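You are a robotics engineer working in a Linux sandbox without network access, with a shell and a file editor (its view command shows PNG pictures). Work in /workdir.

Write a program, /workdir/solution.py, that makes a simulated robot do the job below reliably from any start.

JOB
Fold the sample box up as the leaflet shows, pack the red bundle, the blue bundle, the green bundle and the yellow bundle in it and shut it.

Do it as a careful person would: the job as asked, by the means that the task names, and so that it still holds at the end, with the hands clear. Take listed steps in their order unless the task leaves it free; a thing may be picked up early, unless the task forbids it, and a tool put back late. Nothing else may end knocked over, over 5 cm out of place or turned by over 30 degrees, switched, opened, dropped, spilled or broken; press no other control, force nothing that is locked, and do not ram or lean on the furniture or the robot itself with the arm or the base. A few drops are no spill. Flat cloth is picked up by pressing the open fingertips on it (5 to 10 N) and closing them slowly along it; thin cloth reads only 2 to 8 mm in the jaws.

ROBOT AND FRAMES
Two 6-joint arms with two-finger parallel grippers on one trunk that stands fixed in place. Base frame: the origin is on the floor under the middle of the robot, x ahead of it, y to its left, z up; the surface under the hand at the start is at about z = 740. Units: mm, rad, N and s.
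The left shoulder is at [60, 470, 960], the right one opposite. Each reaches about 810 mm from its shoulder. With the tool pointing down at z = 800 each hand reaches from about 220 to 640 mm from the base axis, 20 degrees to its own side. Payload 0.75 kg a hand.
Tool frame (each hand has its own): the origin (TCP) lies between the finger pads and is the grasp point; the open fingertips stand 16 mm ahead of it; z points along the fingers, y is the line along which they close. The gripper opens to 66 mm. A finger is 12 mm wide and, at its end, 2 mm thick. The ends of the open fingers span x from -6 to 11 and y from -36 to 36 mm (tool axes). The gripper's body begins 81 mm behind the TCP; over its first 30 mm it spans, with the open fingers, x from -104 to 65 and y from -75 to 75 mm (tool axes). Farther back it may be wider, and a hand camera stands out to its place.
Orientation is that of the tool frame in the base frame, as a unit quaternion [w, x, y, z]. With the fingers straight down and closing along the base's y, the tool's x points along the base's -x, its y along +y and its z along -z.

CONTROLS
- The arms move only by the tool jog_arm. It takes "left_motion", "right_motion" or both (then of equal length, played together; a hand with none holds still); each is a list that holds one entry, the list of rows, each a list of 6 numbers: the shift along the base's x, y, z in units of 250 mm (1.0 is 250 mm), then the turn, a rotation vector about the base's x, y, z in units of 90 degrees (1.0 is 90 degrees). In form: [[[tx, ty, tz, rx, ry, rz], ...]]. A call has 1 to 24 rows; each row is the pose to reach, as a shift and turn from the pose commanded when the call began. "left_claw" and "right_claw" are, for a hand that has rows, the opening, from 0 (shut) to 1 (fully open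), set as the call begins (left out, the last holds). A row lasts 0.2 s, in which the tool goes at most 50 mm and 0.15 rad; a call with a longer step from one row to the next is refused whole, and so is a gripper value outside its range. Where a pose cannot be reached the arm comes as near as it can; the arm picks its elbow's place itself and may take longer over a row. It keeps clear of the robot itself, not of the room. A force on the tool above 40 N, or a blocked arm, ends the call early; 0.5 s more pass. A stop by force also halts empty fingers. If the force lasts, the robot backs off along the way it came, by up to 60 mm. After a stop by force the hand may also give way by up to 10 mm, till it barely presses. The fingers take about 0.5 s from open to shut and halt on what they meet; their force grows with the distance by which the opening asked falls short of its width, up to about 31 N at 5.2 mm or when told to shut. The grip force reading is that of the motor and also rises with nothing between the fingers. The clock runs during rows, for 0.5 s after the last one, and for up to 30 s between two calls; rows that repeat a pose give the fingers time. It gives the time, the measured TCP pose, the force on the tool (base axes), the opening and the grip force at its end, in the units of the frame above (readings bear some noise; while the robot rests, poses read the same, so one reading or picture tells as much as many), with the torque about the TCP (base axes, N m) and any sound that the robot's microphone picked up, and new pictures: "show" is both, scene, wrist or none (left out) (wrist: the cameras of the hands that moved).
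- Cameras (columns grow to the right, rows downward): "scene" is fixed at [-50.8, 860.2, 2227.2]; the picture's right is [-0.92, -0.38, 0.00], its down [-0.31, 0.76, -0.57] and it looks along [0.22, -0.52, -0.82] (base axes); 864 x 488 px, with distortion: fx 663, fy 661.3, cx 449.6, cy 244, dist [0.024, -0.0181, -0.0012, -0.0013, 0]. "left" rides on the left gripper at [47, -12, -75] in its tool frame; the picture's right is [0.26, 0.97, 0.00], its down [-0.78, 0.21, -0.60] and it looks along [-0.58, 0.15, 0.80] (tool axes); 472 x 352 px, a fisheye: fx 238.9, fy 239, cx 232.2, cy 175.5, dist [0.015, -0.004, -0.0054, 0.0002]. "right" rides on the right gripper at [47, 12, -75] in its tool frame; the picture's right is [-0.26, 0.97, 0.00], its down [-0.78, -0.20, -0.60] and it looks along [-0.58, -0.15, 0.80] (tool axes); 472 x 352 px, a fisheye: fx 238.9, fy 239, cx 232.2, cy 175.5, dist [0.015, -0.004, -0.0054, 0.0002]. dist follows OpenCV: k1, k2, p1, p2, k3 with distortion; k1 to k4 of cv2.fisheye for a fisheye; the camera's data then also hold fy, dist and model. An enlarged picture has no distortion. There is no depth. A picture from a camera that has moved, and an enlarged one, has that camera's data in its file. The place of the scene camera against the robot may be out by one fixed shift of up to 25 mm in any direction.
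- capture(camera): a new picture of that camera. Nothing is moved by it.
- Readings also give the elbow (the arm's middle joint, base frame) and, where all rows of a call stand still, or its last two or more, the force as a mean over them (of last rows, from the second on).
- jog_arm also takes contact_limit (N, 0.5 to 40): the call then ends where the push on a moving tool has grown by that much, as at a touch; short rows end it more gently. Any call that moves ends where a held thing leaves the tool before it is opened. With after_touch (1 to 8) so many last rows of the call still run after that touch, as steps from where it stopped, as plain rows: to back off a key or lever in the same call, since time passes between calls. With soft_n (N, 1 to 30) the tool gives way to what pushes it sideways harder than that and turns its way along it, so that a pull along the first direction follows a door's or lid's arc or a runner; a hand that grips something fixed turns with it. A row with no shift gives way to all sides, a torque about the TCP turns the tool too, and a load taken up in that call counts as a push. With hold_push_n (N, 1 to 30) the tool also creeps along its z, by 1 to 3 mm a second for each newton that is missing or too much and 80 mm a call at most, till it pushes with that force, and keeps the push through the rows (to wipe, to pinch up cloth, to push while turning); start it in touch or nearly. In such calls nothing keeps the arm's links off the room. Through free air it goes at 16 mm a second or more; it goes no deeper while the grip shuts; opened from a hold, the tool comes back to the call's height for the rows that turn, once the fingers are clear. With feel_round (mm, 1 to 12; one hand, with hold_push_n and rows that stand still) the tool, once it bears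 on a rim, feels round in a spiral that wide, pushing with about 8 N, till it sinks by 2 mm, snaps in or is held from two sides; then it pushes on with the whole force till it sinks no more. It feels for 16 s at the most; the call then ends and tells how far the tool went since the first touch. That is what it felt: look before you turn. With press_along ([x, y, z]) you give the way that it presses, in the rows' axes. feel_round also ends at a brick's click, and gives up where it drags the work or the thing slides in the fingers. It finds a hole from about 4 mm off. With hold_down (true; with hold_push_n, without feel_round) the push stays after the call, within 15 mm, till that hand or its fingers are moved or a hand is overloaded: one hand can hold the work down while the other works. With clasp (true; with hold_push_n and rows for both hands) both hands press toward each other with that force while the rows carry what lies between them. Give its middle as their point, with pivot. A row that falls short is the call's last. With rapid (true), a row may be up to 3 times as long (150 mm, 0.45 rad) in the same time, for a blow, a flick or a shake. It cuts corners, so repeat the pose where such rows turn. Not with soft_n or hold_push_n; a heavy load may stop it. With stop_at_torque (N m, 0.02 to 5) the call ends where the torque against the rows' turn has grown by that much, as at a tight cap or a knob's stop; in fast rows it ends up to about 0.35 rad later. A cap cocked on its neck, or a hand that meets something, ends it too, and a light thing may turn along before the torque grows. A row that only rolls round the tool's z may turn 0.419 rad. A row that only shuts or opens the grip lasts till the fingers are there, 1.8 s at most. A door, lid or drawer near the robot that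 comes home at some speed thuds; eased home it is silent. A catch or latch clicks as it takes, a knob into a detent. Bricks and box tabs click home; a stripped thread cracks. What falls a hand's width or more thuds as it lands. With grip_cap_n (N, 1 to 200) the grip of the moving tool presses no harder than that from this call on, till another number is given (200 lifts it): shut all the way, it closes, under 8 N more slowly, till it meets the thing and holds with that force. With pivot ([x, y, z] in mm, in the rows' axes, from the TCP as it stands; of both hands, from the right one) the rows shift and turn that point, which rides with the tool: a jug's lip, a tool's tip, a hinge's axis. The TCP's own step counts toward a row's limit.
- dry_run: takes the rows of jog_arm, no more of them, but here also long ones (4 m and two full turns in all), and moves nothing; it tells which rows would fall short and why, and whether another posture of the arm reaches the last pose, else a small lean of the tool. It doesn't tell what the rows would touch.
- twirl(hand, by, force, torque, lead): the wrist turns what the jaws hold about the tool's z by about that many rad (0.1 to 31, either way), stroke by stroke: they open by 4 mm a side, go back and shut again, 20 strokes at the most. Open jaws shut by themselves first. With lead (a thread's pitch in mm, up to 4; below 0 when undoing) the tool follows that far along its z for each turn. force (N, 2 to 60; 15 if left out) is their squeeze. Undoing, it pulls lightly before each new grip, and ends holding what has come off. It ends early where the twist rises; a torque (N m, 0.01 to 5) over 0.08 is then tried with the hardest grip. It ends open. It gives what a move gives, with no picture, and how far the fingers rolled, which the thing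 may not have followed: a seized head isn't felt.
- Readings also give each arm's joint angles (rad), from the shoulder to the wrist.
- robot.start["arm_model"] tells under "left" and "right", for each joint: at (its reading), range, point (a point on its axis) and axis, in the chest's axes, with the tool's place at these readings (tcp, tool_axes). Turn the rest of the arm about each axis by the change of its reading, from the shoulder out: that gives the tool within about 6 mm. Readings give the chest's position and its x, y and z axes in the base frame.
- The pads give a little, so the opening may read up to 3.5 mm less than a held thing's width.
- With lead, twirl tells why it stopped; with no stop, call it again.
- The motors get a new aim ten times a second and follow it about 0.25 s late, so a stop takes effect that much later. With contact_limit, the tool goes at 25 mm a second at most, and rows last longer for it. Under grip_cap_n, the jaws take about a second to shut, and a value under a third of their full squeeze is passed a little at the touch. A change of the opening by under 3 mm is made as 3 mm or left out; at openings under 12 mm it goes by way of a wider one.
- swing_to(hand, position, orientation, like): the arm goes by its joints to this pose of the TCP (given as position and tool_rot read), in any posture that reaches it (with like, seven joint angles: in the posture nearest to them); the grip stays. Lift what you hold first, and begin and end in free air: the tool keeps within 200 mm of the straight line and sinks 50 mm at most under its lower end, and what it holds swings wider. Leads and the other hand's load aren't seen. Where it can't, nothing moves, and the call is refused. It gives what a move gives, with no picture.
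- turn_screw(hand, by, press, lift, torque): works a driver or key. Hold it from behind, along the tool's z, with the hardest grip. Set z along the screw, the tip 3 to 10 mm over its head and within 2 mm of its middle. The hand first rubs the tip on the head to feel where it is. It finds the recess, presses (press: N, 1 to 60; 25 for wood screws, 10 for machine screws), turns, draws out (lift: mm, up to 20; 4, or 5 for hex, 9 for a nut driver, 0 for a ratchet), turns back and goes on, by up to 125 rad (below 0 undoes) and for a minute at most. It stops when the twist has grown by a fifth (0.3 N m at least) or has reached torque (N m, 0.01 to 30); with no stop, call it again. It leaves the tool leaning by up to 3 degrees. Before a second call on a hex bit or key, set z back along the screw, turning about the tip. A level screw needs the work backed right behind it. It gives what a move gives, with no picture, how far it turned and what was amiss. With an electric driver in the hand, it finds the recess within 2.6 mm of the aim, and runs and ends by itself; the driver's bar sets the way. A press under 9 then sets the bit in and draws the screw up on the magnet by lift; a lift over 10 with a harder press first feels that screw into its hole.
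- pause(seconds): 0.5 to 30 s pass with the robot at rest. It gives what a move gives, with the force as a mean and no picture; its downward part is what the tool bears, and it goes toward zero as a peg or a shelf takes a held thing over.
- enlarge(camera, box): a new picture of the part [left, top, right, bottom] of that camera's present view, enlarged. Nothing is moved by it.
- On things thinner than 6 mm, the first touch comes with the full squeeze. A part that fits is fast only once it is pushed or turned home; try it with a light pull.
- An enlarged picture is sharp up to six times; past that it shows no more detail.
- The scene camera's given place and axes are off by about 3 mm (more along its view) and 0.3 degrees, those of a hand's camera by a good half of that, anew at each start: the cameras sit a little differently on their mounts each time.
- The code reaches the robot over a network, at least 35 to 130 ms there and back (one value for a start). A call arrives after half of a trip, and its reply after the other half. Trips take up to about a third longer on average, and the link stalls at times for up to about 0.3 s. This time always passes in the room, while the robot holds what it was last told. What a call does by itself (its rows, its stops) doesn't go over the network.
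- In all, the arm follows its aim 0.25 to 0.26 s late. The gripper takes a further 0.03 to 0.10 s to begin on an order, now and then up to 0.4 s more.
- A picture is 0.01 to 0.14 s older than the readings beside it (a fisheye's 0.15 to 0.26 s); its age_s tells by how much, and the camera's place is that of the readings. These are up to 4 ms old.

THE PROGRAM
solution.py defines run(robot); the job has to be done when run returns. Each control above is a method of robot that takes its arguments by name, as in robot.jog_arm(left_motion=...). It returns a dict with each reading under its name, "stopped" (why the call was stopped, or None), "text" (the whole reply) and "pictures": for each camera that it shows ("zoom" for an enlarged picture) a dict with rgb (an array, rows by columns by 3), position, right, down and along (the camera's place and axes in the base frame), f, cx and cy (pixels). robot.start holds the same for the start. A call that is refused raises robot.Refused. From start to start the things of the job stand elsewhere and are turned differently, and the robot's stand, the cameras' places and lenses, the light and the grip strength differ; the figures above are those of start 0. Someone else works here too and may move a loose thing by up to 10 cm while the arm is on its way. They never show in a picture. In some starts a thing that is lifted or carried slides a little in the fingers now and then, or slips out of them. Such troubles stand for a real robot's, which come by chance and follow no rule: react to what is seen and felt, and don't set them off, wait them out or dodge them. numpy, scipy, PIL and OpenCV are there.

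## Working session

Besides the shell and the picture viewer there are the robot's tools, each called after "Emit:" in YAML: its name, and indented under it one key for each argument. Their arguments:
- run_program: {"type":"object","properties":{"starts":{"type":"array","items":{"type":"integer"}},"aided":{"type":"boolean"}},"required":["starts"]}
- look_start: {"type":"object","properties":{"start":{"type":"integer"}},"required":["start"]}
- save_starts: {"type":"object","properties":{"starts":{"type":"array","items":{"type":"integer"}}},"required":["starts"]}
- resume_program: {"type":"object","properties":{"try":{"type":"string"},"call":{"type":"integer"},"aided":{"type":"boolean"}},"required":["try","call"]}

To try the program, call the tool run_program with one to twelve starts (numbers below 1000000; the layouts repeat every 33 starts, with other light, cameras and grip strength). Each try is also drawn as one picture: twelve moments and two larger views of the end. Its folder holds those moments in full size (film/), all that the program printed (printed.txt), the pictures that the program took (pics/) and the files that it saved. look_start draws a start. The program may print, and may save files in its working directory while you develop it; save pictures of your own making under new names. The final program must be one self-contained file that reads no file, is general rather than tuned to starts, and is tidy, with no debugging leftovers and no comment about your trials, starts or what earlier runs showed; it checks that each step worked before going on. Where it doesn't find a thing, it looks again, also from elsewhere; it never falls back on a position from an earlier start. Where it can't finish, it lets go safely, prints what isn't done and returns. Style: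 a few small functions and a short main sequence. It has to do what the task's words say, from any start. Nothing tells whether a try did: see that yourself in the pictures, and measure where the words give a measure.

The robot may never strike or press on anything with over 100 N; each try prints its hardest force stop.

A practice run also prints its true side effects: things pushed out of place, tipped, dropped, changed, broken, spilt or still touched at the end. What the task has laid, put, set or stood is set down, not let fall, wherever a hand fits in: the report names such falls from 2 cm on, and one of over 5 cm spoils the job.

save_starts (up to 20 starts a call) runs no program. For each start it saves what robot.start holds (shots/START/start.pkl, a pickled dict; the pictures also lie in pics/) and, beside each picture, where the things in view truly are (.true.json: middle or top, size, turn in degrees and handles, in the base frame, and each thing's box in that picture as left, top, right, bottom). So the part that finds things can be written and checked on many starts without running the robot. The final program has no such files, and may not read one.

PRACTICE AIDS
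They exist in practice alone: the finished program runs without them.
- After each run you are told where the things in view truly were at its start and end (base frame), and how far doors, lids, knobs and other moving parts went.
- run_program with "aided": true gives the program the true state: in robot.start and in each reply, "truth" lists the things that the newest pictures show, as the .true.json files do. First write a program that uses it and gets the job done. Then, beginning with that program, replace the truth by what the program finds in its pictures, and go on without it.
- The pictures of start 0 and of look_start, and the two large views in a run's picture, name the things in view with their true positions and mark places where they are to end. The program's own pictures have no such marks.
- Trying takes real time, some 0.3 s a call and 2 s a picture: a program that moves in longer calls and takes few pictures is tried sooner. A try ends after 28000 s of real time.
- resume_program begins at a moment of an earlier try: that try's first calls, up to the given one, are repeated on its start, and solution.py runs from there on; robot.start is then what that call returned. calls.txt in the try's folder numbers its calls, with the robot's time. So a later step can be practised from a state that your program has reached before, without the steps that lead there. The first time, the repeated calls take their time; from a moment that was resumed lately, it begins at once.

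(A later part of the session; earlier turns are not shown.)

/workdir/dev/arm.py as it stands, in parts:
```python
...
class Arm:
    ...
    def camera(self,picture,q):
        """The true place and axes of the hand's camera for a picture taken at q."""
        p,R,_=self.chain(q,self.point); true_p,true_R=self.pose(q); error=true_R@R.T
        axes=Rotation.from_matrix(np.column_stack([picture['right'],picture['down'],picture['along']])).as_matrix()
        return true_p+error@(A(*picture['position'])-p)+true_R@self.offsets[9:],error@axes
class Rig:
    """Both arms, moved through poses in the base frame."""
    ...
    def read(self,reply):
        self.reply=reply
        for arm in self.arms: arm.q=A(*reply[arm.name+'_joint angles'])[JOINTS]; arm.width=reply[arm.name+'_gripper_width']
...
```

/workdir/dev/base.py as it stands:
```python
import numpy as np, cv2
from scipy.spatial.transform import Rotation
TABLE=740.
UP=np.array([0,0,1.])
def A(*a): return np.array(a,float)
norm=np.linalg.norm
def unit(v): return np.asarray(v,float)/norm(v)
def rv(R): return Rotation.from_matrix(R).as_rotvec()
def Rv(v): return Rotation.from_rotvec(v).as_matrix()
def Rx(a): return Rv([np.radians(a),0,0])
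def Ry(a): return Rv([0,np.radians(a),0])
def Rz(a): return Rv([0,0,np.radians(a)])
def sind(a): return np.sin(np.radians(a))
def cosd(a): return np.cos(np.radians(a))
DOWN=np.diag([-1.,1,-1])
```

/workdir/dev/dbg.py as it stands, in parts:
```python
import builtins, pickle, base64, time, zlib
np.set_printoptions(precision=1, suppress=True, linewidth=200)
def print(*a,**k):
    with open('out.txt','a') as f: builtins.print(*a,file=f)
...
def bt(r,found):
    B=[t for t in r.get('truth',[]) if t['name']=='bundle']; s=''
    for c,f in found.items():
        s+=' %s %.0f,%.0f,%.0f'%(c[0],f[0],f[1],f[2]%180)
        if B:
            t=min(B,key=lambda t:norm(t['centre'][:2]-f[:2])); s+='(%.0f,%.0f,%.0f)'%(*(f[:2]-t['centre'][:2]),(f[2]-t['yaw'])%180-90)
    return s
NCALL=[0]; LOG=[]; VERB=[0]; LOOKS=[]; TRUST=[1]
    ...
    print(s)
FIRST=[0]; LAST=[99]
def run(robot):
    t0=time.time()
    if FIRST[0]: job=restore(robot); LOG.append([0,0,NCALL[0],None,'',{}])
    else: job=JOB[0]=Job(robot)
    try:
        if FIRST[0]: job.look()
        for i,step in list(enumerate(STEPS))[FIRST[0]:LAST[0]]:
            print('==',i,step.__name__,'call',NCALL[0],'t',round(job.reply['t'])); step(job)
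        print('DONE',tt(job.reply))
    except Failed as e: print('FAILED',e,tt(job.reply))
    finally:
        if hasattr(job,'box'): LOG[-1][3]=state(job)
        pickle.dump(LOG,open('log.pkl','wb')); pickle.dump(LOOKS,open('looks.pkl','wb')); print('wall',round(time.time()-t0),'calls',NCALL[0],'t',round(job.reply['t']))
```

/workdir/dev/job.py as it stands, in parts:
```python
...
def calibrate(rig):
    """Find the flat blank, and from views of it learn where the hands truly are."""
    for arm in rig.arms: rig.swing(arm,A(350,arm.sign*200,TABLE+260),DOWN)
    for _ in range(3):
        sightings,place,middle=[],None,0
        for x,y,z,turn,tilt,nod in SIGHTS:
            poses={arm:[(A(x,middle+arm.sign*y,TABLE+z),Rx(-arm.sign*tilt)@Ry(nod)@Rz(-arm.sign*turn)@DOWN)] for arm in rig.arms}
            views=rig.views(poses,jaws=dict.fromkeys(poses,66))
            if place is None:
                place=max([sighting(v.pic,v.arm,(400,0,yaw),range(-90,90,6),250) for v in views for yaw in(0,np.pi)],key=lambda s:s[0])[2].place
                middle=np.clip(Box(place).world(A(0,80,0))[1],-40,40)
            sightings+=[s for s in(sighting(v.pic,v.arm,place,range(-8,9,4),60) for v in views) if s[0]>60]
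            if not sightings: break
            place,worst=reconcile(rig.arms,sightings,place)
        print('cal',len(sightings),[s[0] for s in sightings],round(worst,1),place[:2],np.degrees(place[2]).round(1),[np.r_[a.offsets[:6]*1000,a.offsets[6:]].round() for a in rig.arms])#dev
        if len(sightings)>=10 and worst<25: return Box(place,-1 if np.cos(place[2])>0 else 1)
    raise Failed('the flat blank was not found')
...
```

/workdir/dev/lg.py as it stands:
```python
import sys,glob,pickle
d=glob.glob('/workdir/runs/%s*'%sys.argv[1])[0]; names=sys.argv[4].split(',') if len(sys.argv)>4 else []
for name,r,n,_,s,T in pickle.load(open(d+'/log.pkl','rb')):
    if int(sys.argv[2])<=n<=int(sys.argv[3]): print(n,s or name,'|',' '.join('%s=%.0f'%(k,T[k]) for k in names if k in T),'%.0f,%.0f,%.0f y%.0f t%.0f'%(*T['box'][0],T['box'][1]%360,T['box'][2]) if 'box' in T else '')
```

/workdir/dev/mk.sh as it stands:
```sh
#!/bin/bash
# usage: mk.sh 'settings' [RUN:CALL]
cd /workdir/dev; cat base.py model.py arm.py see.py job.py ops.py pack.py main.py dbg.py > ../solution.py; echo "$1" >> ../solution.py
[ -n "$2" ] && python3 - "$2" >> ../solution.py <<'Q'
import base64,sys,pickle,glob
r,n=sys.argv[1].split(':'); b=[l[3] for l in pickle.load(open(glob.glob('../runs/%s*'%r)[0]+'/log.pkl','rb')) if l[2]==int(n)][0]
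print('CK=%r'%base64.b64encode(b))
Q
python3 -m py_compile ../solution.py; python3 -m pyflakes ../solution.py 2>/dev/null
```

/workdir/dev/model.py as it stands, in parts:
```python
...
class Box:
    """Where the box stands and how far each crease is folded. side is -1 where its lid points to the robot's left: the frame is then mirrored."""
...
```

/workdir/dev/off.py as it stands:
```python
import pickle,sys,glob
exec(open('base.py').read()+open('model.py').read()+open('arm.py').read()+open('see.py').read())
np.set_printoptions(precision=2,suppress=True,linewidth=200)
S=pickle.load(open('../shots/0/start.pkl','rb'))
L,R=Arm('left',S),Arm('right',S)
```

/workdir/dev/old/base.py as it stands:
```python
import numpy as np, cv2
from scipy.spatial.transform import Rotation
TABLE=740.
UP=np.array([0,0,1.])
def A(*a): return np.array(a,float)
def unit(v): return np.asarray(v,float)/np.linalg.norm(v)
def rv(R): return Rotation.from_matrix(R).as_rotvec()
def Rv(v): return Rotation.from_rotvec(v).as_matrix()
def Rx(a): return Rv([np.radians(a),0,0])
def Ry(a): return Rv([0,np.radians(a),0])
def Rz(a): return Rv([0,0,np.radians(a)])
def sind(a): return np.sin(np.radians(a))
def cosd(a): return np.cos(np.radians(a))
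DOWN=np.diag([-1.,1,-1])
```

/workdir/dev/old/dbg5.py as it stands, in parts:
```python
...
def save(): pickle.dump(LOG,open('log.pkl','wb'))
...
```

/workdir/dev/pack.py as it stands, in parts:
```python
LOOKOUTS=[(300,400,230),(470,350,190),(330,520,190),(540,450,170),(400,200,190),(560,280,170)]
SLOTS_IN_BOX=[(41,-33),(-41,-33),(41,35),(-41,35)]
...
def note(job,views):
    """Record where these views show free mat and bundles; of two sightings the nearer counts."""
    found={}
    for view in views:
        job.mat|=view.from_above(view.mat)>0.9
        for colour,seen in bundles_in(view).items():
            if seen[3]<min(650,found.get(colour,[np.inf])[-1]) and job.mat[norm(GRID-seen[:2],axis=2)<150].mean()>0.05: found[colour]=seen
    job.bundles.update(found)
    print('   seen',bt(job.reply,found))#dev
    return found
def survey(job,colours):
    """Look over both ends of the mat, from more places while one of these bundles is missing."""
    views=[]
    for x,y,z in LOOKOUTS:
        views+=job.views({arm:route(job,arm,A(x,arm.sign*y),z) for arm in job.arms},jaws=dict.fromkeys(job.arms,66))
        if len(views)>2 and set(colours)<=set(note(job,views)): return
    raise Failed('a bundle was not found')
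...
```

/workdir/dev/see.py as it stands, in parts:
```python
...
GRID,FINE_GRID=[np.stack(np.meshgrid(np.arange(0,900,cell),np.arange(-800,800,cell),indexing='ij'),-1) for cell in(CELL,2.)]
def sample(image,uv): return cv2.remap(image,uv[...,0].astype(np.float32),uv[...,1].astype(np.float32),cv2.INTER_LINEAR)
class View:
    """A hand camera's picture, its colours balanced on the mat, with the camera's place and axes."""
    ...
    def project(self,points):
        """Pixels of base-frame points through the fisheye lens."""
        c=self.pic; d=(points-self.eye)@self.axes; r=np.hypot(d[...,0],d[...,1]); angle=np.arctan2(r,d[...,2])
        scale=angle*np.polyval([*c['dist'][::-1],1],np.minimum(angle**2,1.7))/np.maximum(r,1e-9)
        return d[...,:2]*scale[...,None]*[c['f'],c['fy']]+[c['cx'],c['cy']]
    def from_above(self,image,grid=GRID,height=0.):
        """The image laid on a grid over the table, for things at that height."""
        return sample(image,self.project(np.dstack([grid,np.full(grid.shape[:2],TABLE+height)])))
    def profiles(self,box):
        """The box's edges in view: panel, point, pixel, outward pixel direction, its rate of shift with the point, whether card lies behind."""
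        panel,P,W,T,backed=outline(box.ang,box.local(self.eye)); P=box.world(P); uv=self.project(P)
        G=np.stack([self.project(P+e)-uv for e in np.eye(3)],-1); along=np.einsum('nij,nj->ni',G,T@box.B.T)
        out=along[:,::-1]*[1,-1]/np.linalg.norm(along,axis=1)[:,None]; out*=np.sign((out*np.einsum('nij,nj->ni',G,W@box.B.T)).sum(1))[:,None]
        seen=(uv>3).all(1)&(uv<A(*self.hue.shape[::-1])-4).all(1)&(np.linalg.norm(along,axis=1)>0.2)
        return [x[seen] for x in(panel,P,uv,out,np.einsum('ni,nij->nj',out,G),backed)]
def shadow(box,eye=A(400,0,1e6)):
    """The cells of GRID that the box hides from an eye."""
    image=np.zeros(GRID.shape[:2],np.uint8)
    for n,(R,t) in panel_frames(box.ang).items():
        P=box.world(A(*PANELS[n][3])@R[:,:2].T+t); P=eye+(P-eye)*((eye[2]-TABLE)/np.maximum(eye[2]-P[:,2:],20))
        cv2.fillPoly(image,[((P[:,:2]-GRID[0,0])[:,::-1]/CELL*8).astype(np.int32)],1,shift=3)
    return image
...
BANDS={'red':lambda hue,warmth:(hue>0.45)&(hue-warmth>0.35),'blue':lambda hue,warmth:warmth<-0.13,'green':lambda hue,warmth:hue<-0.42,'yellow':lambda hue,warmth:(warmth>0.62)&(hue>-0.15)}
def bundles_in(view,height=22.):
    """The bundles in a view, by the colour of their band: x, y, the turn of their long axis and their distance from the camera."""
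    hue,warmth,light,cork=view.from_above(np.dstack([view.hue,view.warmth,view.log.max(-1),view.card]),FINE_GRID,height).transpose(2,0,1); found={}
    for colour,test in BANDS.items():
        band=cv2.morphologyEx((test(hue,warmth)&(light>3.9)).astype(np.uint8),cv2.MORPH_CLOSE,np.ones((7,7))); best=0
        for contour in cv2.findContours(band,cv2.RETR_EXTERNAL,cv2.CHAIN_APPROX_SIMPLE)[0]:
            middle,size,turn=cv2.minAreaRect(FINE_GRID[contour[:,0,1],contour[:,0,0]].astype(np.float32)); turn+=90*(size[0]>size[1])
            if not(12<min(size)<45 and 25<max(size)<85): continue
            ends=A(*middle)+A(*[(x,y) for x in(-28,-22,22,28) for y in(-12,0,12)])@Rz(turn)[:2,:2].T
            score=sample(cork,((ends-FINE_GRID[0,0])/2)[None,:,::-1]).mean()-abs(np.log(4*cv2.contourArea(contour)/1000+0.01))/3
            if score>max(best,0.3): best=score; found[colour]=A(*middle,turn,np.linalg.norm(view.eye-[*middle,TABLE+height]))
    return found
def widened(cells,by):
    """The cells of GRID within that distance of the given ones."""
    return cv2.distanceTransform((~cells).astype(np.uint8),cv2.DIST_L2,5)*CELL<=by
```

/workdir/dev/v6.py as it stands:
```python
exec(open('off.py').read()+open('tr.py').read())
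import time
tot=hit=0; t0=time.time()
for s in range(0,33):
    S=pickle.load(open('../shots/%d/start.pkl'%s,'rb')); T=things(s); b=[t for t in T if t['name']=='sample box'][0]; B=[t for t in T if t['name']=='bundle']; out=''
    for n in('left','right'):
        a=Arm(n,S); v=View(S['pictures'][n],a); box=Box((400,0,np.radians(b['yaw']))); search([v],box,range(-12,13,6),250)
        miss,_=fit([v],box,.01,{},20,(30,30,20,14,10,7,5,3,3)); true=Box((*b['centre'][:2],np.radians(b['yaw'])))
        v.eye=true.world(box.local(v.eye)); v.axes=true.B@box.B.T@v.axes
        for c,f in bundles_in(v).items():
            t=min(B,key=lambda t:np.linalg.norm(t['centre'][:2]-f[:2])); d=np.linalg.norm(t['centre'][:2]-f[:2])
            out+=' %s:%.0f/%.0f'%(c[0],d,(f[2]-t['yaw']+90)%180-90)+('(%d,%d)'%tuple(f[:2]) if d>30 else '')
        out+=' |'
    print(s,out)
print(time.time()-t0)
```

View /tmp/a.png

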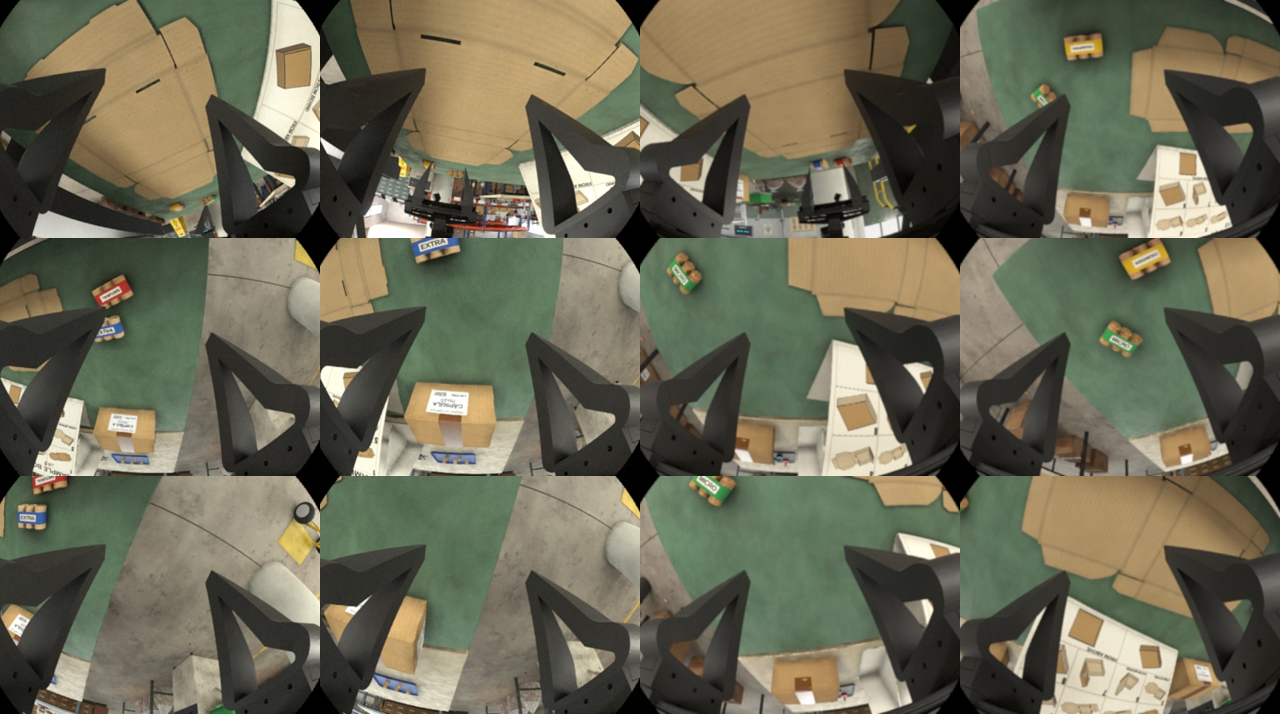

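```bash
cd /workdir/dev; python3 - <<'P'
s=open('see.py').read()
i=s.index('def bundles_in'); j=s.index('def widened')
s=s[:i]+'''def bundles_in(view,height=22.):
    """The bundles in a view, by the colour of their band: x, y, the turn of their long axis and their distance from the camera."""
    hue,warmth,light,cork=view.from_above(np.dstack([view.hue,view.warmth,view.log.max(-1),view.card]),FINE_GRID,height).transpose(2,0,1); found={}
    for colour,test in BANDS.items():
        band=cv2.morphologyEx((test(hue,warmth)&(light>3.9)).astype(np.uint8),cv2.MORPH_CLOSE,np.ones((9,9))); best=0.3
        for contour in cv2.findContours(band,cv2.RETR_EXTERNAL,cv2.CHAIN_APPROX_SIMPLE)[0]:
            middle,size,turn=cv2.minAreaRect(FINE_GRID[contour[:,0,1],contour[:,0,0]].astype(np.float32)); turn+=90*(size[0]<size[1])
            if not(14<min(size)<45 and 50<max(size)<105): continue
            sides=A(*middle)+A(*[(x,y) for x in(-24,0,24) for y in(-19,-16,16,19)])@Rz(turn)[:2,:2].T
            score=sample(cork,((sides-FINE_GRID[0,0])/2)[None,:,::-1]).mean()-abs(np.log(size[0]*size[1]/1600))/3
            if DEBUG: print(colour,A(*middle),A(*size),round(score,2))#dev
            if score>best: best=score; found[colour]=A(*middle,turn,norm(view.eye-[*middle,TABLE+height]))
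    return found
DEBUG=0#dev
'''+s[j:]
open('see.py','w').write(s)
s=open('dbg.py').read()
s=s.replace("(f[2]-t['yaw'])%180-90","(f[2]-t['yaw']+90)%180-90")
s=s.replace("FIRST=[0]; LAST","""VIEWS=[]
_views=Rig.views
def _v(self,paths,**o):
    V=_views(self,paths,**o)
    if sys._getframe(1).f_code.co_name not in('look','calibrate'): VIEWS.append(dict(n=NCALL[0],views=[(v.arm.name,{**v.pic,'rgb':cv2.imencode('.png',v.pic['rgb'])[1]},v.eye,v.axes,v.arm.cast) for v in V],truth=self.reply.get('truth',[])))
    return V
Rig.views=_v
FIRST=[0]; LAST""").replace("time, zlib","time, zlib, sys").replace("pickle.dump(LOOKS,open('looks.pkl','wb'));","pickle.dump(LOOKS,open('looks.pkl','wb')); pickle.dump(VIEWS,open('views.pkl','wb'));")
open('dbg.py','w').write(s)
s=open('job.py').read()
s=s.replace("[s[0] for s in sightings],","min(s[0] for s in sightings),").replace("[np.r_[a.offsets[:6]*1000,a.offsets[6:]].round() for a in rig.arms]","*[np.r_[a.offsets[:6]*1000,a.offsets[6:]].astype(int) for a in rig.arms]")
open('job.py','w').write(s)
s=open('pack.py').read()
s=s.replace("LOOKOUTS=[(300,400,230),(470,350,190),(330,520,190),(540,450,170),(400,200,190),(560,280,170)]","LOOKOUTS=[(290,340,230),(480,300,200),(300,490,200),(500,440,200),(380,200,200),(560,220,170)]")
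s=s.replace("len(views)>2 and","len(views)>4 and")
open('pack.py','w').write(s)
P
sed -i "s/(f\[2\]-t\['yaw'\]+90)%180-90/(f[2]-t['yaw']+90)%180-90/" v6.py; python3 v6.py | tr '\n' ' ' | cut -c1-2500
```

```text
0  b:8/-5 | y:12/-5 | 1  | | 2  | y:18/3 | 3  b:1/3 | y:12/-1 | 4  b:7/0 | y:16/-0 | 5  b:8/0 | | 6  b:4/1 | | 7  r:12/-3 b:29/-1 y:306/10(248,695) | g:8/1 y:13/1 | 8  r:15/-4 b:5/1 y:310/68(234,565) | g:3/-0 y:16/2 | 9  | y:3/-2 | 10  b:5/0 | | 11  r:12/-2 | | 12  b:7/2 y:345/71(188,669) | | 13  b:9/3 | | 14  r:3/-4 | | 15  r:8/1 | g:9/3 | 16  r:9/3 b:10/4 | | 17  b:10/-5 | y:10/2 | 18  | y:6/3 | 19  r:8/-2 | g:4/1 y:10/10 | 20  r:6/-0 b:10/1 | g:8/1 | 21  y:424/-47(228,675) | | 22  r:6/0 b:8/-1 | | 23  | | 24  r:6/0 | | 25  r:13/1 | | 26  r:12/-3 b:10/4 y:35/-1(487,-238) | y:13/1 | 27  r:7/-1 b:3/-1 | | 28  b:19/5 | | 29  r:6/-3 | y:14/2 | 30  | y:17/8 | 31  r:8/-2 b:6/-3 | | 32  r:3/-0 b:12/-2 | | 6.841192245483398 
```

```bash
cd /workdir/dev; python3 - <<'P'
s=open('pack.py').read()
s=s.replace("job.mat[norm(GRID-seen[:2],axis=2)<150].mean()>0.05","(job.mat|(shadow(job.box)>0))[norm(GRID-seen[:2],axis=2)<80].mean()>0.2")
s=s.replace("    print('   seen',bt(job.reply,found))#dev\n","    if len(views)!=2 or found: print('   seen',bt(job.reply,found))#dev\n")
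open('pack.py','w').write(s)
P
./mk.sh 'TRUST[0]=0'
```

```text
(no output)
```

Emit:
run_program:
  starts: [22,0]
  aided: true

```text
start 22: the program ran to its end; ended at 592 s after 279 calls; force stops 1, the hardest at 40 N; side effects: none; picture: runs/059_start22/film.png
truly, at the start (base frame, mm): sample box middle [466.0, 52.0, 741.0], turned -178.0 degrees; bundle middle [358.0, 374.0, 752.0], turned 55.0 degrees; sample box inside top [466.0, 51.0, 743.0], turned -178.0 degrees; bundle middle [468.0, 373.0, 752.0], turned -111.0 degrees; bundle middle [384.0, -366.0, 752.0], turned 105.0 degrees; bundle middle [566.0, -363.0, 752.0], turned 108.0 degrees; sample box right lid wing middle [365.0, -183.0, 741.0], turned to 0.0 degrees (shut 90.0, open 0.0); sample box right back ear middle [350.0, -68.0, 741.0], turned to 0.0 degrees (shut 90.0, open 0.0); sample box right front ear middle [340.0, 165.0, 741.0], turned to -0.0 degrees (shut 90.0, open 0.0); sample box inner wall middle [458.0, 224.0, 741.0], turned to 0.0 degrees (shut 90.0, open 0.0); sample box wall top middle [460.0, 196.0, 741.0], turned to -0.0 degrees (shut 90.0, open 0.0); sample box front wall middle [461.0, 169.0, 741.0], turned to -0.0 degrees (shut 90.0, open 0.0); sample box lid middle [476.0, -175.0, 741.0], turned to 0.0 degrees (shut 90.0, open 0.0); sample box back wall middle [471.0, -64.0, 741.0], turned to -0.0 degrees (shut 90.0, open 0.0); sample box right side middle [345.0, 47.0, 741.0], turned to 0.0 degrees (shut 90.0, open 0.0); sample box lid flap middle [480.0, -281.0, 741.0], turned to 0.0 degrees (shut 90.0, open 0.0)
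truly, at the end (base frame, mm): sample box middle [408.0, 38.0, 742.0], turned 180.0 degrees; bundle middle [358.0, 374.0, 752.0], turned 55.0 degrees; sample box inside top [408.0, 36.0, 743.0], turned 180.0 degrees; bundle middle [468.0, 373.0, 752.0], turned -111.0 degrees; bundle middle [408.0, -435.0, 752.0], turned 0.0 degrees; bundle middle [566.0, -363.0, 752.0], turned 108.0 degrees; sample box inner wall middle [408.0, 155.0, 803.0], turned to 56.9 degrees (shut 90.0, open 0.0); sample box wall top middle [408.0, 166.0, 779.0], turned to 19.7 degrees (shut 90.0, open 0.0); sample box right back ear middle [337.0, -59.0, 767.0], turned to 71.5 degrees (shut 90.0, open 0.0); sample box left back ear middle [477.0, -55.0, 766.0], turned to 81.2 degrees (shut 90.0, open 0.0); sample box back wall middle [408.0, -78.0, 742.0], turned to -0.1 degrees (shut 90.0, open 0.0); sample box front wall middle [408.0, 147.0, 759.0], turned to 44.5 degrees (shut 90.0, open 0.0); sample box right front ear middle [340.0, 128.0, 767.0], turned to 85.9 degrees (shut 90.0, open 0.0); sample box left front ear middle [475.0, 128.0, 766.0], turned to 87.1 degrees (shut 90.0, open 0.0); sample box lid middle [408.0, -189.0, 741.0], turned to 0.0 degrees (shut 90.0, open 0.0); sample box right side middle [311.0, 38.0, 766.0], turned to 88.9 degrees (shut 90.0, open 0.0)
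truly, parts that move: sample box right lid wing turns from 90 (shut) to 0 (open) degrees: 0 at the start, 0 to 41.6 on the way, 18 at the end; sample box right back ear turns from 90 (shut) to 0 (open) degrees: 0 at the start, -52.4 to 155.6 on the way, 71.5 at the end; sample box right front ear turns from 90 (shut) to 0 (open) degrees: -0 at the start, -52.4 to 150.7 on the way, 85.9 at the end; sample box inner wall turns from 90 (shut) to 0 (open) degrees: 0 at the start, 0 to 124.2 on the way, 56.9 at the end; sample box wall top turns from 90 (shut) to 0 (open) degrees: -0 at the start, -1.6 to 56.6 on the way, 19.7 at the end; sample box front wall turns from 90 (shut) to 0 (open) degrees: -0 at the start, -0.3 to 91 on the way, 44.5 at the end; sample box lid turns from 90 (shut) to 0 (open) degrees: 0 at the start, 0 to 0.1 on the way, 0 at the end; sample box back wall turns from 90 (shut) to 0 (open) degrees: -0 at the start, -0.1 to 1 on the way, -0.1 at the end

start 0: the program ran to its end; ended at 60 s after 16 calls; force stops 0; side effects: none; picture: runs/059_start0/film.png
truly, at the start (base frame, mm): sample box middle [393.0, -12.0, 741.0], turned -179.0 degrees; bundle middle [324.0, 312.0, 752.0], turned -68.0 degrees; sample box inside top [393.0, -14.0, 743.0], turned -179.0 degrees; bundle middle [404.0, 286.0, 752.0], turned 99.0 degrees; bundle middle [435.0, -564.0, 752.0], turned 33.0 degrees; bundle middle [312.0, -465.0, 752.0], turned -85.0 degrees; sample box right side middle [271.0, -15.0, 741.0], turned to 0.0 degrees (shut 90.0, open 0.0); sample box right front ear middle [269.0, 102.0, 741.0], turned to -0.0 degrees (shut 90.0, open 0.0); sample box right back ear middle [274.0, -131.0, 741.0], turned to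 0.0 degrees (shut 90.0, open 0.0); sample box right lid wing middle [287.0, -246.0, 741.0], turned to 0.0 degrees (shut 90.0, open 0.0); sample box back wall middle [395.0, -129.0, 741.0], turned to -0.0 degrees (shut 90.0, open 0.0); sample box front wall middle [390.0, 104.0, 741.0], turned to -0.0 degrees (shut 90.0, open 0.0); sample box lid middle [398.0, -240.0, 741.0], turned to 0.0 degrees (shut 90.0, open 0.0); sample box wall top middle [389.0, 132.0, 741.0], turned to -0.0 degrees (shut 90.0, open 0.0); sample box inner wall middle [388.0, 159.0, 741.0], turned to 0.0 degrees (shut 90.0, open 0.0); sample box lid flap middle [401.0, -346.0, 741.0], turned to 0.0 degrees (shut 90.0, open 0.0)
truly, at the end (base frame, mm): sample box middle [393.0, -12.0, 741.0], turned -179.0 degrees; bundle middle [324.0, 312.0, 752.0], turned -68.0 degrees; sample box inside top [393.0, -14.0, 743.0], turned -179.0 degrees; bundle middle [404.0, 286.0, 752.0], turned 99.0 degrees; bundle middle [435.0, -564.0, 752.0], turned 33.0 degrees; bundle middle [312.0, -465.0, 752.0], turned -85.0 degrees; sample box left lid wing middle [509.0, -240.0, 741.0], turned to 0.0 degrees (shut 90.0, open 0.0); sample box left back ear middle [516.0, -125.0, 741.0], turned to 0.0 degrees (shut 90.0, open 0.0); sample box left front ear middle [511.0, 108.0, 741.0], turned to -0.0 degrees (shut 90.0, open 0.0); leaflet middle [723.0, -91.0, 873.0], turned -102.0 degrees; sample box lid middle [398.0, -240.0, 741.0], turned to 0.0 degrees (shut 90.0, open 0.0); sample box inner wall middle [388.0, 159.0, 741.0], turned to 0.0 degrees (shut 90.0, open 0.0); sample box back wall middle [395.0, -129.0, 741.0], turned to -0.0 degrees (shut 90.0, open 0.0); carton middle [780.0, 280.0, 795.0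], turned -94.0 degrees; sample box wall top middle [389.0, 132.0, 741.0], turned to -0.0 degrees (shut 90.0, open 0.0); sample box lid flap middle [401.0, -346.0, 741.0], turned to 0.0 degrees (shut 90.0, open 0.0)
truly, parts that move: sample box right side turns from 90 (shut) to 0 (open) degrees: 0 at the start, 0 to 0 on the way, 0 at the end; sample box right front ear turns from 90 (shut) to 0 (open) degrees: -0 at the start, -0 to -0 on the way, -0 at the end; sample box right back ear turns from 90 (shut) to 0 (open) degrees: 0 at the start, 0 to 0 on the way, 0 at the end; sample box right lid wing turns from 90 (shut) to 0 (open) degrees: 0 at the start, 0 to 0 on the way, 0 at the end; sample box back wall turns from 90 (shut) to 0 (open) degrees: -0 at the start, -0 to -0 on the way, -0 at the end; sample box front wall turns from 90 (shut) to 0 (open) degrees: -0 at the start, -0 to -0 on the way, -0 at the end; sample box lid turns from 90 (shut) to 0 (open) degrees: 0 at the start, 0 to 0 on the way, 0 at the end; sample box wall top turns from 90 (shut) to 0 (open) degrees: -0 at the start, -0 to -0 on the way, -0 at the end
```

```bash
cd /workdir; for d in runs/059*; do echo $d; cut -c1-200 $d/out.txt; done
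```

```text
runs/059_start0
== 0 begin call 0 t 0
cal 14 114 3.7 [396.5 -11.7] 181.4 [ -4   2   2  -4 -12 -28   0  -2   0  -3   1   2] [   0    6   -9  -12   -2 -123    0    2    0   -1    1   -1]
== 1 clear_bundles call 9 t 31
   seen  r 327,314,113(3,2,1) b 407,289,101(3,3,2) y 317,-464,95(5,1,-0)
   seen  r 327,314,113(3,2,1) b 407,289,101(3,3,2) y 317,-464,95(5,1,-0)
   seen  r 327,314,113(3,2,1) b 408,285,99(4,-1,0) y 317,-464,95(5,1,-0)
   seen  r 327,314,113(3,2,1) b 408,285,99(4,-1,0) y 317,-464,95(5,1,-0)
FAILED a bundle was not found FW=-0 WT=-0 IW=0 BW=-0 LD=0 FL=0 LF=-0 LB=0 LW=0 393,-12,741 y181 t0
wall 41 calls 16 t 60
runs/059_start22
== 0 begin call 0 t 0
cal 14 117 2.8 [466.9  50. ] 181.6 [ 22  -1  12 -46 -50   2  -2   0   0   0   0  -1] [-11   7  -2   4  28  -1   2   0   0   0   1  -2]
== 1 clear_bundles call 9 t 30
   seen  r 361,372,54(3,-2,-1) b 472,368,69(4,-5,-0) g 381,-365,104(-3,1,-1) y 561,-363,107(-5,0,-1)
13 setting the green bundle aside 0
   seen  g 381,-369,103(-3,-3,-2) y 563,-365,108(-3,-2,-0)
   grip 44.2
   held [ 0.7 -0.1  0. ] 44.2
   seen  g 403,-436,0(-5,-1,0) y 566,-375,106(-0,-12,-2)
   look 26 467,50,181.5 d(0.9,-1.8,-0.5)
   look 28 467,51,181.6 d(0.6,-1.4,-0.4)
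== 2 start_creases call 28 t 82
28 moving the box to the far side station 0
   look 35 383,50,180.7 d(1.0,-0.8,-1.3)
35 starting the creases 0
starting the creases: stopped in row 3 (right hand): the held thing left the tool; the commanded pose is now the measured one
   look 50 380,52,179.7 d(1.0,-1.4,-0.3) LS=16 LW=17/20
50 moving the box to the tray station 0
   look 57 405,51,179.7 d(0.8,-1.6,-0.3)
57 starting the creases 0
   look 72 403,50,179.5 d(1.3,-1.6,-0.5) RS=20 RW=21/20
72 starting the creases 0
   look 87 404,49,179.6 d(0.5,-1.2,-0.4) IW=3/6 FL=19/20
87 starting the creases 1
   look 102 405,47,179.3 d(1.0,-1.6,-0.7) IW=23/22 FL=20/20
== 3 fold_sides call 102 t 216
102 folding the sides up 0
   fold LS 17 155 402 11 LS=160 403,49,741 y180 t0
   look 123 404,48,179.2 d(0.3,-1.6,-0.8) LS=93 LF=-40/-41 LB=-40/-41
123 folding the sides up 0
   fold RS 21 154 368 14 RS=153 407,50,741 y180 t0
   look 147 407,48,179.0 d(0.3,-0.8,-1.0) RS=110 RF=4/-26 RB=1/-26
== 4 fold_ears call 147 t 285
147 folding the ears in 0
   look 164 408,51,179.4 d(0.5,-0.8,-0.6) LF=86/84
164 folding the ears in 0
   look 181 408,51,179.4 d(0.8,-1.4,-0.6) RF=80/86
181 folding the ears in 0
   look 198 409,49,179.3 d(1.2,-0.4,-0.7) LB=49/82
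198 folding the ears in 0
   look 215 410,48,179.4 d(0.6,-0.9,-0.6) RB=1/89
== 5 close_front call 215 t 447
215 raising the front wall 0
   look 227 411,50,179.0 d(2.4,1.7,-1.0) FW=48/46 IW=9/22 RS=111/89 RB=89/80
227 rolling the front wall over 0
   pinch 23.0 FW=89 WT=41 IW=118 408,51,741 y181 t0
   pinch 22.3 FW=90 WT=42 IW=119 408,51,741 y181 t0
   pinch 11.3 FW=90 WT=54 IW=122 408,51,741 y181 t0
   look 249 407,51,180.5 d(-0.9,-0.1,-0.5) FW=53/52 WT=85/26 IW=95/72
249 rolling the front wall over 1
rolling the front wall over: stopped in row 3 (left hand): the force on the tool passed its limit at 40 N (the readings are from after the stop); the commanded pose is now the measured one
   look 262 408,48,179.6 d(0.8,0.1,-0.4) FW=52/52 RB=80/71
262 rolling the front wall over 2
rolling the front wall over: stopped in row 2 (left hand): the held thing left the tool; the commanded pose is now the measured one
   look 279 408,38,179.2 d(0.4,-0.3,-0.8) FW=82/44 IW=71/57
FAILED rolling the front wall over FW=44 WT=20 IW=57 BW=-0 LD=0 RS=89 RF=86 RB=72 LF=87 LB=81 408,38,742 y180 t0
wall 489 calls 279 t 592
```

```bash
cd /workdir/dev; python3 lg.py 059_start22 216 249 FW,WT,IW,LF,RF,LS,RS | cut -c1-190; python3 lg.py 059_start22 44 50 LS,LW | cut -c1-200
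```

```text
216 l -21.9,-193.2,97.6 e 3.1,-1.6,-2.4 F 10,-6,0 w56  r 47.3,35.9,99.9 e 2.3,0.9,-0.1 F 5,8,3 w30   | FW=0 WT=-0 IW=22 LF=83 RF=86 LS=76 RS=91 409,49,742 y180 t0
217 r 47.1,36.4,13.8 e 2.1,1.4,-1.2 F 6,7,5 w30   | FW=0 WT=-0 IW=22 LF=83 RF=86 LS=76 RS=91 409,49,742 y180 t0
218 r 46.6,33.1,3.3 e 1.6,-1.9,0.3 F -2,0,23 w30   | FW=0 WT=-0 IW=22 LF=83 RF=86 LS=76 RS=90 409,48,741 y180 t0
219 l -21.4,-200.7,2.3 e 3.6,-1.2,-1.7 F -2,2,4 w56   | FW=0 WT=-0 IW=22 LF=83 RF=86 LS=76 RS=90 409,48,741 y180 t0
220 l -19.1,-188.5,3.1 e 5.9,3.1,-0.9 F 11,-11,5 w57   | FW=-0 WT=0 IW=21 LF=83 RF=86 LS=76 RS=90 409,48,741 y180 t0
221 l -21.0,-95.4,85.6 e 4.0,-19.6,0.1 F 10,-13,1 w56   | FW=71 WT=8 IW=35 LF=84 RF=88 LS=76 RS=89 409,48,741 y180 t0
222 l -21.0,-74.8,83.1 e 4.0,0.9,-2.4 F 11,-13,2 w56   | FW=85 WT=8 IW=35 LF=88 RF=89 LS=76 RS=89 409,48,741 y180 t0
223 pause | FW=86 WT=8 IW=34 LF=88 RF=89 LS=76 RS=89 409,48,741 y180 t0
224 l -23.3,-164.6,50.5 e 1.7,-0.9,-1.8 F -10,7,-4 w56   | FW=46 WT=1 IW=22 LF=84 RF=86 LS=76 RS=89 409,48,741 y180 t0
225 l -23.5,-167.0,106.5 e 1.5,-3.4,-3.5 F 1,-1,-6 w56   | FW=46 WT=1 IW=22 LF=84 RF=86 LS=76 RS=89 409,48,741 y180 t0
226 l -25.7,-139.1,117.9 e 1.7,-3.4,-3.2 F -1,-1,-6 w56  r 47.5,29.1,118.3 e 2.5,-0.2,-2.8 F -0,0,-6 w30   | FW=46 WT=1 IW=22 LF=84 RF=86 LS=76 RS=89 409,48,742 y180 t0
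227 l 6.6,-180.5,154.2 e 5.1,-0.5,-1.9 F -8,5,-3 w66  r -0.4,120.8,156.3 e 1.1,0.8,0.2 F 3,3,-4 w66   | FW=46 WT=1 IW=22 LF=84 RF=86 RS=89 409,48,742 y180 t0
228 l -21.0,-185.8,116.8 e 4.0,-2.0,-3.2 F -2,1,3 w62  r 47.4,35.3,119.2 e 2.4,0.3,-0.8 F -2,-2,4 w30   | FW=46 WT=1 IW=22 LF=84 RF=86 LS=76 RS=89 409,48,742 y180 t0
229 r 50.1,34.8,14.5 e 5.1,-0.2,-0.5 F 5,6,4 w30   | FW=46 WT=1 IW=22 LF=84 RF=86 LS=76 RS=89 409,48,742 y180 t0
230 r 47.6,33.9,2.3 e 2.6,-1.1,-0.7 F -1,1,23 w30   | FW=46 WT=1 IW=22 LF=83 RF=86 LS=76 RS=89 409,49,741 y180 t0
231 l -19.7,-171.0,54.2 e 5.3,-2.2,-3.7 F 4,-1,4 w62   | FW=46 WT=1 IW=22 LF=83 RF=86 LS=76 RS=89 409,49,741 y180 t0
232 l -19.3,-84.1,70.1 e 5.7,1.6,-3.1 F 7,-7,3 w61   | FW=90 WT=3 IW=24 LF=91 RF=90 LS=76 RS=88 409,49,741 y180 t0
233 l -20.3,-73.7,59.8 e 4.7,-0.2,-0.8 F 8,-8,16 w62   | FW=91 WT=11 IW=68 LF=92 RF=103 LS=77 RS=88 409,49,741 y180 t0
234 l -20.0,-72.8,54.7 e 5.0,-0.6,5.5 F 13,-6,23 w62   | FW=91 WT=11 IW=88 LF=92 RF=97 LS=79 RS=88 409,49,741 y180 t0
235 l -20.8,-73.8,52.2 e 4.2,-1.3,8.7 F 4,4,28 w62   | FW=91 WT=12 IW=96 LF=91 RF=94 LS=80 RS=88 409,49,741 y180 t0
236 l -31.2,-56.9,37.6 e -6.2,-1.1,11.7 F 6,-5,17 w62   | FW=91 WT=18 IW=106 LF=91 RF=95 LS=82 RS=88 409,49,741 y180 t0
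237 l -30.9,-60.6,31.7 e -5.9,-1.6,7.7 F 4,-2,16 w50   | FW=90 WT=23 IW=110 LF=91 RF=90 LS=84 RS=88 409,49,741 y180 t0
238 l -30.4,-64.2,24.5 e -5.4,-3.7,1.8 F 2,-0,10 w39   | FW=89 WT=32 IW=113 LF=90 RF=90 LS=85 RS=88 409,49,741 y180 t0
239 l -27.7,-65.3,20.5 e -2.7,-2.4,-0.2 F -2,-0,8 w28   | FW=90 WT=33 IW=116 LF=90 RF=90 LS=86 RS=88 408,51,741 y181 t0
240 l -27.6,-73.2,17.4 e -2.7,-4.7,0.0 F -4,3,9 w20   | FW=90 WT=36 IW=124 LF=90 RF=90 LS=87 RS=88 408,51,741 y181 t0
241 l -26.5,-78.6,14.6 e -1.6,-4.1,-0.5 F -6,4,5 w15   | FW=90 WT=46 IW=123 LF=90 RF=90 LS=87 RS=88 408,51,741 y181 t0
242 l -26.2,-84.1,12.8 e -1.2,-3.2,-1.0 F -8,6,-0 w8   | FW=91 WT=57 IW=123 LF=90 RF=90 LS=88 RS=88 408,51,741 y181 t0
243 l -23.7,-82.2,14.1 e 1.2,-0.2,-0.9 F 3,-4,5 w23   | FW=89 WT=41 IW=118 LF=90 RF=90 LS=88 RS=88 408,51,741 y181 t0
244 l -22.6,-81.8,1.9 e 2.4,0.2,-6.1 F -3,2,13 w22   | FW=90 WT=42 IW=119 LF=90 RF=90 LS=88 RS=88 408,51,741 y181 t0
245 l -22.6,-87.1,2.2 e 2.4,-1.1,-5.8 F -9,10,-5 w11   | FW=90 WT=54 IW=122 LF=90 RF=90 LS=88 RS=88 408,51,741 y181 t0
246 l -21.4,-87.7,3.8 e 3.6,-0.7,-6.2 F -8,8,-8 w26   | FW=90 WT=47 IW=120 LF=90 RF=90 LS=88 RS=88 408,51,741 y181 t0
247 l -23.2,-89.9,105.7 e 1.8,-2.9,-4.3 F 1,-1,-6 w25   | FW=52 WT=26 IW=72 LF=86 RF=86 LS=88 RS=88 408,51,741 y181 t0
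248 l -26.0,-89.6,107.3 e 1.5,-2.6,-2.7 F 0,-0,-5 w25  r 48.9,28.0,95.7 e 3.9,-1.3,0.7 F 0,2,-6 w30   | FW=52 WT=26 IW=72 LF=86 RF=86 LS=88 RS=88 408,51,742 y181 t0
249 l 6.7,-180.3,128.5 e 4.1,-0.3,-1.5 F -10,5,-2 w66  r -0.2,121.3,128.2 e 2.3,1.4,-1.8 F 1,-0,-4 w66   | FW=52 WT=26 IW=72 LF=86 RF=86 RS=88 408,51,742 y181 t0
44 l -83.8,-66.2,-4.1 e 6.0,-1.1,-6.7 F -7,5,20 w32  r -84.1,269.5,-0.7 e 0.9,4.5,-3.2 F -12,-4,20 w38   | LS=18 LW=41 380,52,742 y181 t0
45 pause | LS=18 LW=40 380,53,742 y180 t0
46 l -85.7,-65.4,-2.7 e 4.2,-0.4,-5.3 F -6,8,0 w35  r -81.2,270.6,-3.9 e 3.8,5.6,-6.4 F -4,-4,-0 w27   | LS=18 LW=20 382,52,742 y181 t0
47 l -88.0,-64.5,0.5 e -2.4,0.9,3.2 F -2,4,1 w46  r -83.9,270.0,-0.2 e -2.7,-0.6,3.7 F -4,-3,-1 w38   | LS=18 LW=20 380,52,742 y181 t0
48 l -84.3,-68.1,96.0 e 1.4,-2.7,-4.0 F 1,-2,-5 w47  r -79.5,271.7,100.1 e 1.7,1.1,0.1 F 1,1,-6 w39   | LS=18 LW=20 379,53,742 y180 t0
49 l -108.5,-64.6,111.7 e 1.2,-2.5,-3.7 F 1,-0,-6 w47  r -100.6,268.4,113.9 e 1.8,1.2,0.8 F -1,1,-5 w39   | LS=18 LW=20 379,53,742 y180 t0
50 l 1.4,-90.1,127.5 e 3.3,-0.1,-2.5 F -9,9,-3 w66  r 3.6,209.2,130.7 e 1.7,-0.8,0.7 F 3,1,-2 w66   | LW=20 379,53,742 y180 t0
```

```bash
cd /workdir/dev; cat > off.py <<'P'
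import pickle,sys,glob,time
exec(''.join(open(f).read() for f in('base.py','model.py','arm.py','see.py','job.py')))
np.set_printoptions(precision=1,suppress=True,linewidth=200)
from PIL import Image
class Still:
    def __init__(s,name,eye,axes,cast): s.name,s.q,s.e,s.a,s.cast=name,np.zeros(6),eye,axes,cast
    def camera(s,p,q): return s.e.copy(),s.a.copy()
def views_of(d): return [View({**p,'rgb':cv2.imdecode(p['rgb'],-1)},Still(n,e,ax,c)) for n,p,e,ax,c in d['views']]
def load(run,what='looks'): return pickle.load(open(glob.glob('/workdir/runs/%s*'%run)[0]+'/%s.pkl'%what,'rb'))
def drawn(v,box,S=1.35):
    im=cv2.resize(v.pic['rgb'],None,fx=S,fy=S,interpolation=cv2.INTER_CUBIC)
    if box is not None:
        _,_,uv,_,_,b=v.profiles(box)
        for (u,w),bb in zip(uv,b): cv2.circle(im,(int((u+.5)*S),int((w+.5)*S)),1,(0,0,255) if bb else (255,0,0),-1)
    return im
def sheet(ims,n=2):
    ims=ims+[ims[0]*0]*(-len(ims)%n); Image.fromarray(np.vstack([np.hstack(ims[i:i+n]) for i in range(0,len(ims),n)])).save('/tmp/a.png')
P
cat > v7.py <<'P'
exec(open('off.py').read())
ims=[]
for d in load(sys.argv[1]):
    if d['n'] in map(int,sys.argv[2:]):
        box=Box(d['after'][0],d['side']); box.ang=d['after'][1]; ims+=[drawn(v,box) for v in views_of(d)]
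sheet(ims)
P
python3 v7.py 059_start22 147 215; python3 - <<'P'
exec(open('off.py').read())
DEBUG=1
for d in load('059_start0','views')[:3]:
    v=views_of(d)[1]; bundles_in(v); P=A(435,-564,762)+A(*[(x,y,0) for x in (-30,-25,25,30) for y in(-9,0,9)])@Rz(33).T+[3,0,0]; uv=v.project(P)[None]
    print(sample(v.hue,uv).round(2).tolist(),sample(v.warmth,uv).mean(),sample(v.log.max(-1),uv).mean(),v.arm.cast)
P
```

```text
yellow [ 315.7 -458.9] [30.2 75.6] 0.88
[[-0.019999999552965164, -0.6800000071525574, -0.6600000262260437, -0.20999999344348907, -0.7200000286102295, -0.5699999928474426, -0.15000000596046448, -0.2199999988079071, -0.28999999165534973, -0.18000000715255737, -0.6499999761581421, -0.5]] 0.5184269 5.049422 (np.float32(0.010337532), np.float32(-0.014958367))
[[-0.25999999046325684, -0.3400000035762787, -0.2800000011920929, -0.2800000011920929, -0.5299999713897705, -0.4399999976158142, -0.3199999928474426, -0.15000000596046448, -0.2800000011920929, -0.3799999952316284, -0.699999988079071, -0.5099999904632568]] 0.45732498 5.013498 (np.float32(-0.013528645), np.float32(-0.01547955))
yellow [ 316.8 -463.9] [28.2 73.4] 0.91
[[-0.25, -0.7599999904632568, -0.6700000166893005, -0.5, -0.7599999904632568, -0.5400000214576721, -0.28999999165534973, -0.17000000178813934, -0.3400000035762787, -0.4099999964237213, -0.6600000262260437, -0.4099999964237213]] 0.54347724 5.0397267 (np.float32(0.002595842), np.float32(-0.019864306))
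```

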